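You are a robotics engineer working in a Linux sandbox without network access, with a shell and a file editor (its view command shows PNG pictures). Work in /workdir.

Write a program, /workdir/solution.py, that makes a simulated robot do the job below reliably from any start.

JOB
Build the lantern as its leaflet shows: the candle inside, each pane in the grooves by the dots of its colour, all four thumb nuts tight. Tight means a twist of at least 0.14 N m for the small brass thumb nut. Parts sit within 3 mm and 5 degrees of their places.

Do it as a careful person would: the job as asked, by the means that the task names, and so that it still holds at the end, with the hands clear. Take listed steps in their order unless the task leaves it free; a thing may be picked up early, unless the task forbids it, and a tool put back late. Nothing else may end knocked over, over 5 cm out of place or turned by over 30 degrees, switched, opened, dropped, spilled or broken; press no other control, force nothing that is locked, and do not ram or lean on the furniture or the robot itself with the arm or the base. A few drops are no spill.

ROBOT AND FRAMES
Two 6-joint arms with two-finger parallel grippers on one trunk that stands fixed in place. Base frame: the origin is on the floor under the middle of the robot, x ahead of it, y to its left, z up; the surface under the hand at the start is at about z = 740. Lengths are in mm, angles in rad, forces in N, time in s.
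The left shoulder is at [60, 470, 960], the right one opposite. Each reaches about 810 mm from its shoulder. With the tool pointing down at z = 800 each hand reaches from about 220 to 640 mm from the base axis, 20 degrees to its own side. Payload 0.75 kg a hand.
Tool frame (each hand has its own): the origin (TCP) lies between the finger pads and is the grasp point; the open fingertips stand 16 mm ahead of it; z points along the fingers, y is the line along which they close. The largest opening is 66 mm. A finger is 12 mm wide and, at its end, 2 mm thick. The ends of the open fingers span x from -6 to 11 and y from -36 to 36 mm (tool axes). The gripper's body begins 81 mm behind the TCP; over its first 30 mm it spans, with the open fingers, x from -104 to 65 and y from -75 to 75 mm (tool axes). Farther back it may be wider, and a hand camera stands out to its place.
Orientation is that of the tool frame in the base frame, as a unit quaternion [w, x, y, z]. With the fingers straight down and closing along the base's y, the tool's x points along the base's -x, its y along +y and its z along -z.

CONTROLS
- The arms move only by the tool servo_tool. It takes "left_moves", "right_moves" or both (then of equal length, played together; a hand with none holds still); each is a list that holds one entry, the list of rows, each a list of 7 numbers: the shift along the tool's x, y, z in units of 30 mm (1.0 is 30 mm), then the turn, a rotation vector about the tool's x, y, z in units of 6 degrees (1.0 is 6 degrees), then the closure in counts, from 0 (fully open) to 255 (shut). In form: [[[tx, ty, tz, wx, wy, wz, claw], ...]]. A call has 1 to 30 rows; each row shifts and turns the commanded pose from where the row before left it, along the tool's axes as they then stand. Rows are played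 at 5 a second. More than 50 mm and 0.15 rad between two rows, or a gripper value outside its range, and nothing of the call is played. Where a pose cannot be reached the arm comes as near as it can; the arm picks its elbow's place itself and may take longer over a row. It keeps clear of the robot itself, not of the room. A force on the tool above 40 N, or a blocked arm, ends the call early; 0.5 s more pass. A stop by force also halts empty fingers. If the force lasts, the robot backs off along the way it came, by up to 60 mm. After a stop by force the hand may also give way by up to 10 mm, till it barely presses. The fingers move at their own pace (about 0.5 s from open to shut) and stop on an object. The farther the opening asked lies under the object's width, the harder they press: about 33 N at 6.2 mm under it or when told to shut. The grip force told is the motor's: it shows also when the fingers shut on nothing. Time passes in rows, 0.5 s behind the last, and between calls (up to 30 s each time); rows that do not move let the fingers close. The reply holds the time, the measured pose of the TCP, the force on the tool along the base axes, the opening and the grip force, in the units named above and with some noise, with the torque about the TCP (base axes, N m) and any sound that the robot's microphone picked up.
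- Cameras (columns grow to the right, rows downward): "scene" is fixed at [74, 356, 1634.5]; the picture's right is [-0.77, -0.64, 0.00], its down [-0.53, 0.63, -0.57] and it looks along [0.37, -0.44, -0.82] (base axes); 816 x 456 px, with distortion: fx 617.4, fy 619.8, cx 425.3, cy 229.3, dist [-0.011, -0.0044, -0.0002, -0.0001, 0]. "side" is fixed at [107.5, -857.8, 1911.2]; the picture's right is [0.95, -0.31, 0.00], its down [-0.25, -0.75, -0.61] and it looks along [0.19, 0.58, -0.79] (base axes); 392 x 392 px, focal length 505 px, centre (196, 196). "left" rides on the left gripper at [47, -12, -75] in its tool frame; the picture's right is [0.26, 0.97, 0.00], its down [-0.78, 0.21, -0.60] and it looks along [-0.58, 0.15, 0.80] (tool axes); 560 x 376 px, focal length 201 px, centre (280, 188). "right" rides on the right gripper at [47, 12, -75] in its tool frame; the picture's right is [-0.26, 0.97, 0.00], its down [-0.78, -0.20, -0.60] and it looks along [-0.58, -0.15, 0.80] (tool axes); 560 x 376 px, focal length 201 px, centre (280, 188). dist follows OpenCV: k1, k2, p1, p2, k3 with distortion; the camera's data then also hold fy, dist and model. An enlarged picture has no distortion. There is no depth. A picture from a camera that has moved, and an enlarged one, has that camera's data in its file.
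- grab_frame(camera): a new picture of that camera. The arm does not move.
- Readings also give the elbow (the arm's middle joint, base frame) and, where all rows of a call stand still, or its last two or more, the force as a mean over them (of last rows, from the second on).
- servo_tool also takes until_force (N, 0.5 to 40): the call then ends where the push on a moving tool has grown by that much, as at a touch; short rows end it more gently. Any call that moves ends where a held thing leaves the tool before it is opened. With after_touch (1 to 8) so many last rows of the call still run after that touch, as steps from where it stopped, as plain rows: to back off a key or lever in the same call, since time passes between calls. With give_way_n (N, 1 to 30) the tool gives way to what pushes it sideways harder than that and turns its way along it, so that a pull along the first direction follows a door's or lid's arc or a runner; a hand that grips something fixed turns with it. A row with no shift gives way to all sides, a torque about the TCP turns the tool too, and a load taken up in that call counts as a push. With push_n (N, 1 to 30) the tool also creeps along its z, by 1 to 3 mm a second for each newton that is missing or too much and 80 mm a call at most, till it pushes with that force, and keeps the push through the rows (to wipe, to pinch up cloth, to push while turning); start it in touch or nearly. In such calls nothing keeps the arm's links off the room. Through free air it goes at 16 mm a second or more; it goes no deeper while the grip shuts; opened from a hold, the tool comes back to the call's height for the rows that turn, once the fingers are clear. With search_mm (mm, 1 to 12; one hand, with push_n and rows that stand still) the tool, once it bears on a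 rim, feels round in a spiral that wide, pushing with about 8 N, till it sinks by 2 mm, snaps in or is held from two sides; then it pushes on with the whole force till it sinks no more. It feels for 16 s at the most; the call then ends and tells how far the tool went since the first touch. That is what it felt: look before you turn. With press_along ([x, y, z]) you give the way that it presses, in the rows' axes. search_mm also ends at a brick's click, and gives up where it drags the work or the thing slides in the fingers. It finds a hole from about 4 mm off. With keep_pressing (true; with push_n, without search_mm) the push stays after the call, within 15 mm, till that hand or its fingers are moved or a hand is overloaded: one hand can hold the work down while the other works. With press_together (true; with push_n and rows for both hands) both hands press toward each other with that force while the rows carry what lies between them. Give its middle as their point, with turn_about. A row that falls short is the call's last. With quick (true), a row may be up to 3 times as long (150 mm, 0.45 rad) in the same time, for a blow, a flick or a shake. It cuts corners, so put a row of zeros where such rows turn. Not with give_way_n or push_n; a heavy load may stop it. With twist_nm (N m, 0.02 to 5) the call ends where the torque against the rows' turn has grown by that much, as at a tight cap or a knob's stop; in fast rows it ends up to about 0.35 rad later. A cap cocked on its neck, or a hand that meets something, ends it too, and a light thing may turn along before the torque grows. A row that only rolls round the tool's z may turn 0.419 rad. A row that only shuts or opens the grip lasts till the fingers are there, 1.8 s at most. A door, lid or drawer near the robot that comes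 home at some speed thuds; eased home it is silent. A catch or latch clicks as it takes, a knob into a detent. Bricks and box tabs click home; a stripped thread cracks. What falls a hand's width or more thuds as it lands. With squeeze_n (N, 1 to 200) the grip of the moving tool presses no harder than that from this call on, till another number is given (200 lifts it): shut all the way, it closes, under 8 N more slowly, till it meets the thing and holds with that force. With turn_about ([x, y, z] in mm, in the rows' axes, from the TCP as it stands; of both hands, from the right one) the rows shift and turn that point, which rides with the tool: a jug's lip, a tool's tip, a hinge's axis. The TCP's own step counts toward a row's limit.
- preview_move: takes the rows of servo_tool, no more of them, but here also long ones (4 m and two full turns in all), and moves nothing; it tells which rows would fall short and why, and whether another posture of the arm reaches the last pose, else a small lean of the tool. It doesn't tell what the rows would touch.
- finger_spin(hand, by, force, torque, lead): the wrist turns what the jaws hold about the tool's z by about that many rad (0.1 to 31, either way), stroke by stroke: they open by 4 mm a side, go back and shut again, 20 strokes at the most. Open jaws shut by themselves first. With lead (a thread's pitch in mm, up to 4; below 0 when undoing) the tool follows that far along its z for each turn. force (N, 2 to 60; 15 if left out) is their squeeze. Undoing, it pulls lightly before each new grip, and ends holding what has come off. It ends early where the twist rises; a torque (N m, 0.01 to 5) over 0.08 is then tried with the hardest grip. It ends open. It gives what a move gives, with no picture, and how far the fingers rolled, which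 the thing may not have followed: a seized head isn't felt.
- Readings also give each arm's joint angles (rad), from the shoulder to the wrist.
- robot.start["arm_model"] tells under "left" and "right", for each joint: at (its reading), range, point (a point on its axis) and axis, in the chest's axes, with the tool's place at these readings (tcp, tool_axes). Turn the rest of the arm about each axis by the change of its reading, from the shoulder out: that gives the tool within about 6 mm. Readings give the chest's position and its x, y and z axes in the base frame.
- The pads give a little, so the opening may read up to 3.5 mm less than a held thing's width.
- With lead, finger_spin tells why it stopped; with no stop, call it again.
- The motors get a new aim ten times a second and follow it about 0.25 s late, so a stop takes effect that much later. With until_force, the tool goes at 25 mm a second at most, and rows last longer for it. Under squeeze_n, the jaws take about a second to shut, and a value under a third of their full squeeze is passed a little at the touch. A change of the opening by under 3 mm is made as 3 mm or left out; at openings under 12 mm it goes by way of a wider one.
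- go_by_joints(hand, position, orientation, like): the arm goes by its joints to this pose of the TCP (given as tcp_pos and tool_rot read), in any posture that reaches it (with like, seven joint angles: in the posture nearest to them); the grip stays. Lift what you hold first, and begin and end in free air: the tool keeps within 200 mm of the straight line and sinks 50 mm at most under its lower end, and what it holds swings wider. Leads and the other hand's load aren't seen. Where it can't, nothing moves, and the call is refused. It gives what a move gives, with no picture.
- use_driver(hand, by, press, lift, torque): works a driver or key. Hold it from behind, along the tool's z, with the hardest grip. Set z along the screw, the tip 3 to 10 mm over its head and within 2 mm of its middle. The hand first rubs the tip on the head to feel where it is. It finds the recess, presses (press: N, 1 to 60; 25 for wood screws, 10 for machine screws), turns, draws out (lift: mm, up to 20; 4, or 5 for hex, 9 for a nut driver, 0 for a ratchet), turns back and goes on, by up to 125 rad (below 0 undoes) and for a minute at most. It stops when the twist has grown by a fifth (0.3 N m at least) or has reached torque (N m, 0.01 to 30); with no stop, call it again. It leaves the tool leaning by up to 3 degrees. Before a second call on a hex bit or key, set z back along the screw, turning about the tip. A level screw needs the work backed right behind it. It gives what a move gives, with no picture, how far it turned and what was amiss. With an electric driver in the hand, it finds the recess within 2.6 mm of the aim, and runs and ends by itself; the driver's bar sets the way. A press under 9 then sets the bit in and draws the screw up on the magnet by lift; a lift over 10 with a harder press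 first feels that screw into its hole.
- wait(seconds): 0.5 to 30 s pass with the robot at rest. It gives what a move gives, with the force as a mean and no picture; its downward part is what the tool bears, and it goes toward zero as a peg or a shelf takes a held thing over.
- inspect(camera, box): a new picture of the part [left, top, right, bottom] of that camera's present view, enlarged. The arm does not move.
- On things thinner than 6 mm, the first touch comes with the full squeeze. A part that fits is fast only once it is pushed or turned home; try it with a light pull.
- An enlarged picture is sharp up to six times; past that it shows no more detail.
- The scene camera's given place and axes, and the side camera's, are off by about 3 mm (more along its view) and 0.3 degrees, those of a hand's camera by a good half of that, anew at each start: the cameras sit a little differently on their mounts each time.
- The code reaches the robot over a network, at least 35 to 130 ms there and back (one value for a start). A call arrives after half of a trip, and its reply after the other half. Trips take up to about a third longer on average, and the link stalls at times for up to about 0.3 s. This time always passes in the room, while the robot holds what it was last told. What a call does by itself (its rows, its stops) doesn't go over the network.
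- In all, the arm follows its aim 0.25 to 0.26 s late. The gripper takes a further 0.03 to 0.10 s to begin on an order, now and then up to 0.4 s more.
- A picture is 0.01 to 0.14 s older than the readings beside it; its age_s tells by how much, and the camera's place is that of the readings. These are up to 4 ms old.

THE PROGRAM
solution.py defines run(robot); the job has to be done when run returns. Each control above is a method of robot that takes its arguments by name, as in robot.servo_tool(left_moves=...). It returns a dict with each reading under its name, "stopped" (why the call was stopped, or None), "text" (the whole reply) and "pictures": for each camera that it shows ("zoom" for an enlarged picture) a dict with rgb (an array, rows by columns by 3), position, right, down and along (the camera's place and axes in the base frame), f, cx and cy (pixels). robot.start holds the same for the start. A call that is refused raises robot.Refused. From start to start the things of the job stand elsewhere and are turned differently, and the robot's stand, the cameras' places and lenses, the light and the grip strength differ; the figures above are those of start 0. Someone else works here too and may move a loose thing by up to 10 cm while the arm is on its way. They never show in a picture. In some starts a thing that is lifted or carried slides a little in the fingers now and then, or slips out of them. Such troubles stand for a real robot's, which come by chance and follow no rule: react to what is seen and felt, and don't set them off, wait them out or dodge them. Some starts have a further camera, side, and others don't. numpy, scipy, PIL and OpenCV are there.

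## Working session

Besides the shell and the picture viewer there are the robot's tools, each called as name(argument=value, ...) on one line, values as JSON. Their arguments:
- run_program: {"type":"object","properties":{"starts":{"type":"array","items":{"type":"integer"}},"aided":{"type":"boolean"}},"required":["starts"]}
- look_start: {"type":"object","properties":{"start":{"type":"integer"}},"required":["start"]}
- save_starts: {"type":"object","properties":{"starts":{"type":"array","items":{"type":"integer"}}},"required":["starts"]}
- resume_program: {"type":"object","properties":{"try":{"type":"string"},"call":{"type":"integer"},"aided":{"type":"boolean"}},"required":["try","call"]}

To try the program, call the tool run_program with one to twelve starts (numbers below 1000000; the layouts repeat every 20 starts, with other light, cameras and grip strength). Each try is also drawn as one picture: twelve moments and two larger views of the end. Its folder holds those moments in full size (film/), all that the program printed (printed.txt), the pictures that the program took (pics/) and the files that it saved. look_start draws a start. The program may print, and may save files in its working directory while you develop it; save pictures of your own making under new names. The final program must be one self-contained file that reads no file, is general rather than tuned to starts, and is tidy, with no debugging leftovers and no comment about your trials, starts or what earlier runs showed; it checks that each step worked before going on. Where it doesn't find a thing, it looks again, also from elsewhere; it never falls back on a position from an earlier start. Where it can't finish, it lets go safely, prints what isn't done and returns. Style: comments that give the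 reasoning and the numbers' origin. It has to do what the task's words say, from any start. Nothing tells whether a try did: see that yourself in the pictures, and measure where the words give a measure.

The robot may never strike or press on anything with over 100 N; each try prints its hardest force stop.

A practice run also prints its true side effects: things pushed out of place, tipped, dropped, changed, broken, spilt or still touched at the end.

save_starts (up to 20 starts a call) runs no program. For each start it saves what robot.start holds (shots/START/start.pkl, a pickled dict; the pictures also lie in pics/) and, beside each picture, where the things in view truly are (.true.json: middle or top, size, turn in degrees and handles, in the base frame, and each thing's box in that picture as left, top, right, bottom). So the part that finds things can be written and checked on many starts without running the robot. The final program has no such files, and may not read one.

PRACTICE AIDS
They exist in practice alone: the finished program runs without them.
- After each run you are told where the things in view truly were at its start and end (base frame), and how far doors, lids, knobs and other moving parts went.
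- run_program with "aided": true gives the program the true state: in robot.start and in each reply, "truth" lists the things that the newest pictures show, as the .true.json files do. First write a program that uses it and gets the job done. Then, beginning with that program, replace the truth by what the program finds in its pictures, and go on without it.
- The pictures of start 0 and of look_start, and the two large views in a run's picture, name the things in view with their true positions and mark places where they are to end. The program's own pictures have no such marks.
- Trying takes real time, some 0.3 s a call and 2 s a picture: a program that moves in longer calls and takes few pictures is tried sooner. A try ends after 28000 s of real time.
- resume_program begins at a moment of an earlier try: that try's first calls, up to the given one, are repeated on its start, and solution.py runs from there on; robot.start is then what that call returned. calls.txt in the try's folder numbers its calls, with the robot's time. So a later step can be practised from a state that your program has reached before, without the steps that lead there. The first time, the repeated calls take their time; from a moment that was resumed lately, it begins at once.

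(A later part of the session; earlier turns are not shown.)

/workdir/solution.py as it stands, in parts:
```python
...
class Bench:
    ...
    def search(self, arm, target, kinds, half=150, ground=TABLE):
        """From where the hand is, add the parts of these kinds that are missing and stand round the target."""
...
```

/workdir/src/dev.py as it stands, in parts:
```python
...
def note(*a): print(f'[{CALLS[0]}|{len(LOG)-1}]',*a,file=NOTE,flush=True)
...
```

```bash
cd /workdir && ls runs | grep -E '^04[0-5]' | tr '\n' ' '; echo; cat yw3.py; cat src/e6.py; for d in runs/04[0-4]_*; do n=$(grep -c "final YAW" $d/note.txt 2>/dev/null); g=$(grep -m1 -oE "grip [0-9.]+" $d/note.txt 2>/dev/null); echo "$d finals=$n $g"; done
```

```text
040_start36 040_start49 040_start56 040_start63 040_start65 041_start36 041_start48 041_start51 041_start52 041_start55 041_start57 041_start58 041_start59 042_start40 042_start46 042_start51 042_start52 042_start57 042_start59 043_start40 043_start46 043_start51 043_start52 043_start57 043_start59 044_start40 044_start46 044_start51 044_start52 044_start57 044_start59 045_start104 045_start108 045_start110 045_start111 045_start112 045_start113 045_start114 045_start115 045_start116 045_start117 045_start118 045_start119 
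import re,sys,glob,numpy as np
R=[]
for f in sorted(glob.glob(f'runs/{sys.argv[1]}_start*/note.txt')):
    n=f.split('start')[1][:-9]; k=0; pend=None; seq=0
    for l in open(f):
        m=re.search(r'(?:grip_nut_anew|final) YAW (\S+)',l)
        if m:
            y=float(m[1]) if m[1]!='None' else np.nan
            if pend:
                g=(pend['y']-y+180)%360-180; R.append(dict(pend,gain=g,seq=seq)); seq=seq+1 if (g<8 or seq) else 0
            pend=None; last=y; T=[]
            if 'final' in l: k+=1; seq=0
        elif m:=re.search(r'\[(\d+)\|(\d+)\] grip_nut_anew \[(.*?)\] in hand \[(.*?)\] w (\S+)',l): h=np.array(m[4].split(),float); c,p=m[1],m[2]
        elif m:=re.search(r'roll (\S+) q (\S+) T (\S+) (\w+)',l):
            if abs(float(m[1])-.075)<.01: T.append(round(float(m[3])*1000))
        elif m:=re.search(r'\] twist (\S+) w (\S+)',l): pend=dict(n=n,k=k,y=last,h=h,T=T,w=m[2],c=c,p=p)
S=[r for r in R if r['seq']>0]
for a,b in ((10,16),(16,16.7),(16.7,17.3),(17.3,18),(18,19),(19,25)):
    print(a,b,sorted(int(r['gain']) for r in S if a<=r['h'][2]<b))
for r in S:
    if r['gain']>6: print(r['n'],r['k'],r['c'],r['p'],r['gain'],r['h'],r['T'],r['w'])
print('first twists')
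for r in R:
    if r['seq']==0 and 8<=r['gain']<30: print(r['n'],r['k'],r['gain'],r['h'],r['T'])
print('rel reading by z')
for r in S: r['m']=np.mean(r['T'][1:])-25
mean={n:np.mean([r['m'] for r in S if r['n']==n]) for n in {r['n'] for r in S}}
for a,b in ((16,16.7),(16.7,17.3),(17.3,18),(18,18.7),(18.7,19.4),(19.4,20),(20,25)):
    v=[r['m']/mean[r['n']] for r in S if a<=r['h'][2]<b]; print(a,b,len(v),np.mean(v).round(2),np.std(v).round(2))
print('free',[(r['n'],int(np.mean(r['T'][1:])-25),float(r['h'][2]),float(np.hypot(*r['h'][:2]).round(1))) for r in R if abs(r['gain'])>30])
def run(robot):
    global Job
    if robot.start['clock']>1:
        b=restore(robot,pickle.loads(base64.b64decode(STATE))); STOP[0]=COUNT; STEP[0]=int(''.join(c for c in AFTER if c.isdigit()))
        for a in b.arms:
            if a.side+'_tcp_pos' in robot.start: a.read(robot.start)
    else: b=Job(Counting(robot))
    Job=lambda r:b
    try: _run(b.robot)
    except Halt: print('halted')
    finally: dump(b)
runs/040_start36 finals=0 
runs/040_start49 finals=0 
runs/040_start56 finals=0 
runs/040_start63 finals=0 
runs/040_start65 finals=0 
runs/041_start36 finals=4 grip 32.4
runs/041_start48 finals=3 grip 24.1
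runs/041_start51 finals=4 grip 24.7
runs/041_start52 finals=4 grip 19.8
runs/041_start55 finals=4 grip 33.0
runs/041_start57 finals=4 grip 32.2
runs/041_start58 finals=4 grip 32.5
runs/041_start59 finals=4 grip 21.9
runs/042_start40 finals=0 
runs/042_start46 finals=0 
runs/042_start51 finals=0 
runs/042_start52 finals=0 
runs/042_start57 finals=0 
runs/042_start59 finals=0 
runs/043_start40 finals=0 
runs/043_start46 finals=0 
runs/043_start51 finals=0 
runs/043_start52 finals=0 
runs/043_start57 finals=0 
runs/043_start59 finals=0 
runs/044_start40 finals=0 
runs/044_start46 finals=0 
runs/044_start51 finals=0 
runs/044_start52 finals=0 
runs/044_start57 finals=0 
runs/044_start59 finals=0 
```

```bash
cd /workdir && diff <(sed -n '/def twist(self/,/return torque, tightness/p' runs/041_start52/solution.py) <(sed -n '/def twist(self/,/return torque, tightness/p' solution.py); cat > tg.py <<'E'
import re,sys,glob,numpy as np
# per nut: every slow twist with its reading and the true angle it gained
for f in sorted(glob.glob(f'runs/{sys.argv[1]}_start*/note.txt')):
    n=f.split('start')[1][:-9]; pend=None; S=[]; est=None
    for l in open(f):
        if m:=re.search(r'(?:grip_nut_anew|final) YAW (\S+)',l):
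            y=float(m[1]) if m[1]!='None' else np.nan
            if pend is not None: S.append((pend,(last-y+180)%360-180))
            pend=None; last=y
            if 'final' in l:
                i=next(k for k,s in enumerate(S) if s[0]>.06); g=[s[1] for s in S[i+1:]]; t=np.mean([s[0] for s in S[i+1:]])
                print(n,grip,'est',est,'read %.3f'%t,'gains',np.round(g,1).tolist(),'sum %.0f -> %.2f'%(np.nansum(g),t+.0045*np.nansum(g))); S=[]
        elif m:=re.search(r'\] twist (\S+) w (\S+) grip (\S+)',l): pend=float(m[1]); grip=m[3]
        elif m:=re.search(r'\] tighten (\S+) (\S+)',l): est=m[2]
E
python3 tg.py 041
```

```text
29c29
<         """Help weak fingers: while their tips press the roof down with about 12 N, the nut turns 10 to 25 degrees on."""
---
>         """Help weak fingers: a nut turns farther while their tips press the roof down, here with about 12 N."""
36 32.8 est 0.229 read 0.201 gains [6.0, 4.0] sum 10 -> 0.25
36 33.0 est 0.257 read 0.225 gains [5.0, 4.0] sum 9 -> 0.27
36 33.1 est 0.182 read 0.160 gains [2.0, 4.0] sum 6 -> 0.19
36 32.6 est 0.207 read 0.171 gains [3.0, 3.0, 7.0, 3.0] sum 16 -> 0.24
48 23.9 est 0.177 read 0.123 gains [3.0, 2.0, 21.0, 0.0, 1.0, 1.0] sum 28 -> 0.25
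48 23.8 est 0.179 read 0.115 gains [3.0, 3.0, 10.0, 1.0, 1.0, 0.0, 1.0, 1.0] sum 20 -> 0.21
48 23.7 est 0.183 read 0.121 gains [2.0, 3.0, 5.0, 1.0, 1.0, 2.0, 0.0, 2.0] sum 16 -> 0.19
51 25.3 est 0.185 read 0.125 gains [17.0, 1.0, 21.0, 19.0, 5.0, 0.0, 13.0, 3.0] sum 79 -> 0.48
51 25.3 est 0.182 read 0.167 gains [4.0, 2.0, 29.0, 0.0] sum 35 -> 0.32
51 25.1 est 0.177 read 0.110 gains [4.0, 1.0, 11.0, 2.0, 0.0, 1.0, 0.0, 1.0, 0.0] sum 20 -> 0.20
51 25.2 est 0.191 read 0.156 gains [3.0, 2.0, 27.0, 0.0, 1.0, 0.0, 1.0] sum 34 -> 0.31
52 20.2 est 0.178 read 0.112 gains [2.0, 3.0, 14.0, 1.0, 0.0, 1.0, 0.0, 1.0, 1.0] sum 23 -> 0.22
52 20.1 est 0.177 read 0.137 gains [3.0, 2.0, 15.0, 1.0, 5.0, 1.0] sum 27 -> 0.26
52 20.2 est 0.185 read 0.127 gains [4.0, 3.0, 10.0, 2.0, 2.0, 1.0, 0.0] sum 22 -> 0.23
52 19.9 est 0.176 read 0.155 gains [2.0, 2.0, 23.0, 0.0, 1.0, 0.0] sum 28 -> 0.28
55 33.3 est 0.228 read 0.200 gains [5.0, 3.0] sum 8 -> 0.24
55 33.1 est 0.240 read 0.210 gains [3.0, 2.0] sum 5 -> 0.23
55 33.3 est 0.201 read 0.176 gains [4.0, 2.0] sum 6 -> 0.20
55 32.4 est 0.203 read 0.178 gains [2.0, 3.0] sum 5 -> 0.20
57 33.2 est 0.189 read 0.143 gains [2.0, 3.0, 1.0, 2.0, 2.0] sum 10 -> 0.19
57 32.6 est 0.195 read 0.171 gains [3.0, 2.0] sum 5 -> 0.19
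57 32.9 est 0.221 read 0.194 gains [3.0, 3.0] sum 6 -> 0.22
57 32.9 est 0.185 read 0.162 gains [3.0, 2.0] sum 5 -> 0.18
58 32.6 est 0.217 read 0.191 gains [5.0, 3.0] sum 8 -> 0.23
58 33.1 est 0.190 read 0.153 gains [2.0, 3.0, 17.0, 25.0, 0.0] sum 47 -> 0.36
58 33.1 est 0.229 read 0.201 gains [4.0, 3.0] sum 7 -> 0.23
58 33.6 est 0.199 read 0.174 gains [4.0, 3.0] sum 7 -> 0.21
59 22.2 est 0.179 read 0.104 gains [3.0, 3.0, 2.0, 2.0, 3.0, 1.0, 2.0, 2.0, 1.0, 2.0, 1.0] sum 22 -> 0.20
59 21.9 est 0.176 read 0.122 gains [2.0, 2.0, 2.0, 2.0, 0.0, 2.0, 1.0] sum 11 -> 0.17
59 22.5 est 0.173 read 0.087 gains [4.0, 2.0, 1.0, 2.0, 2.0, 1.0, 2.0, 0.0, 1.0, 1.0, 1.0, 1.0, 1.0, 1.0, 0.0] sum 20 -> 0.18
59 21.7 est 0.184 read 0.108 gains [3.0, 2.0, 2.0, 0.0, 2.0, 1.0, 1.0, 1.0, 1.0, 1.0, 0.0] sum 14 -> 0.17
```

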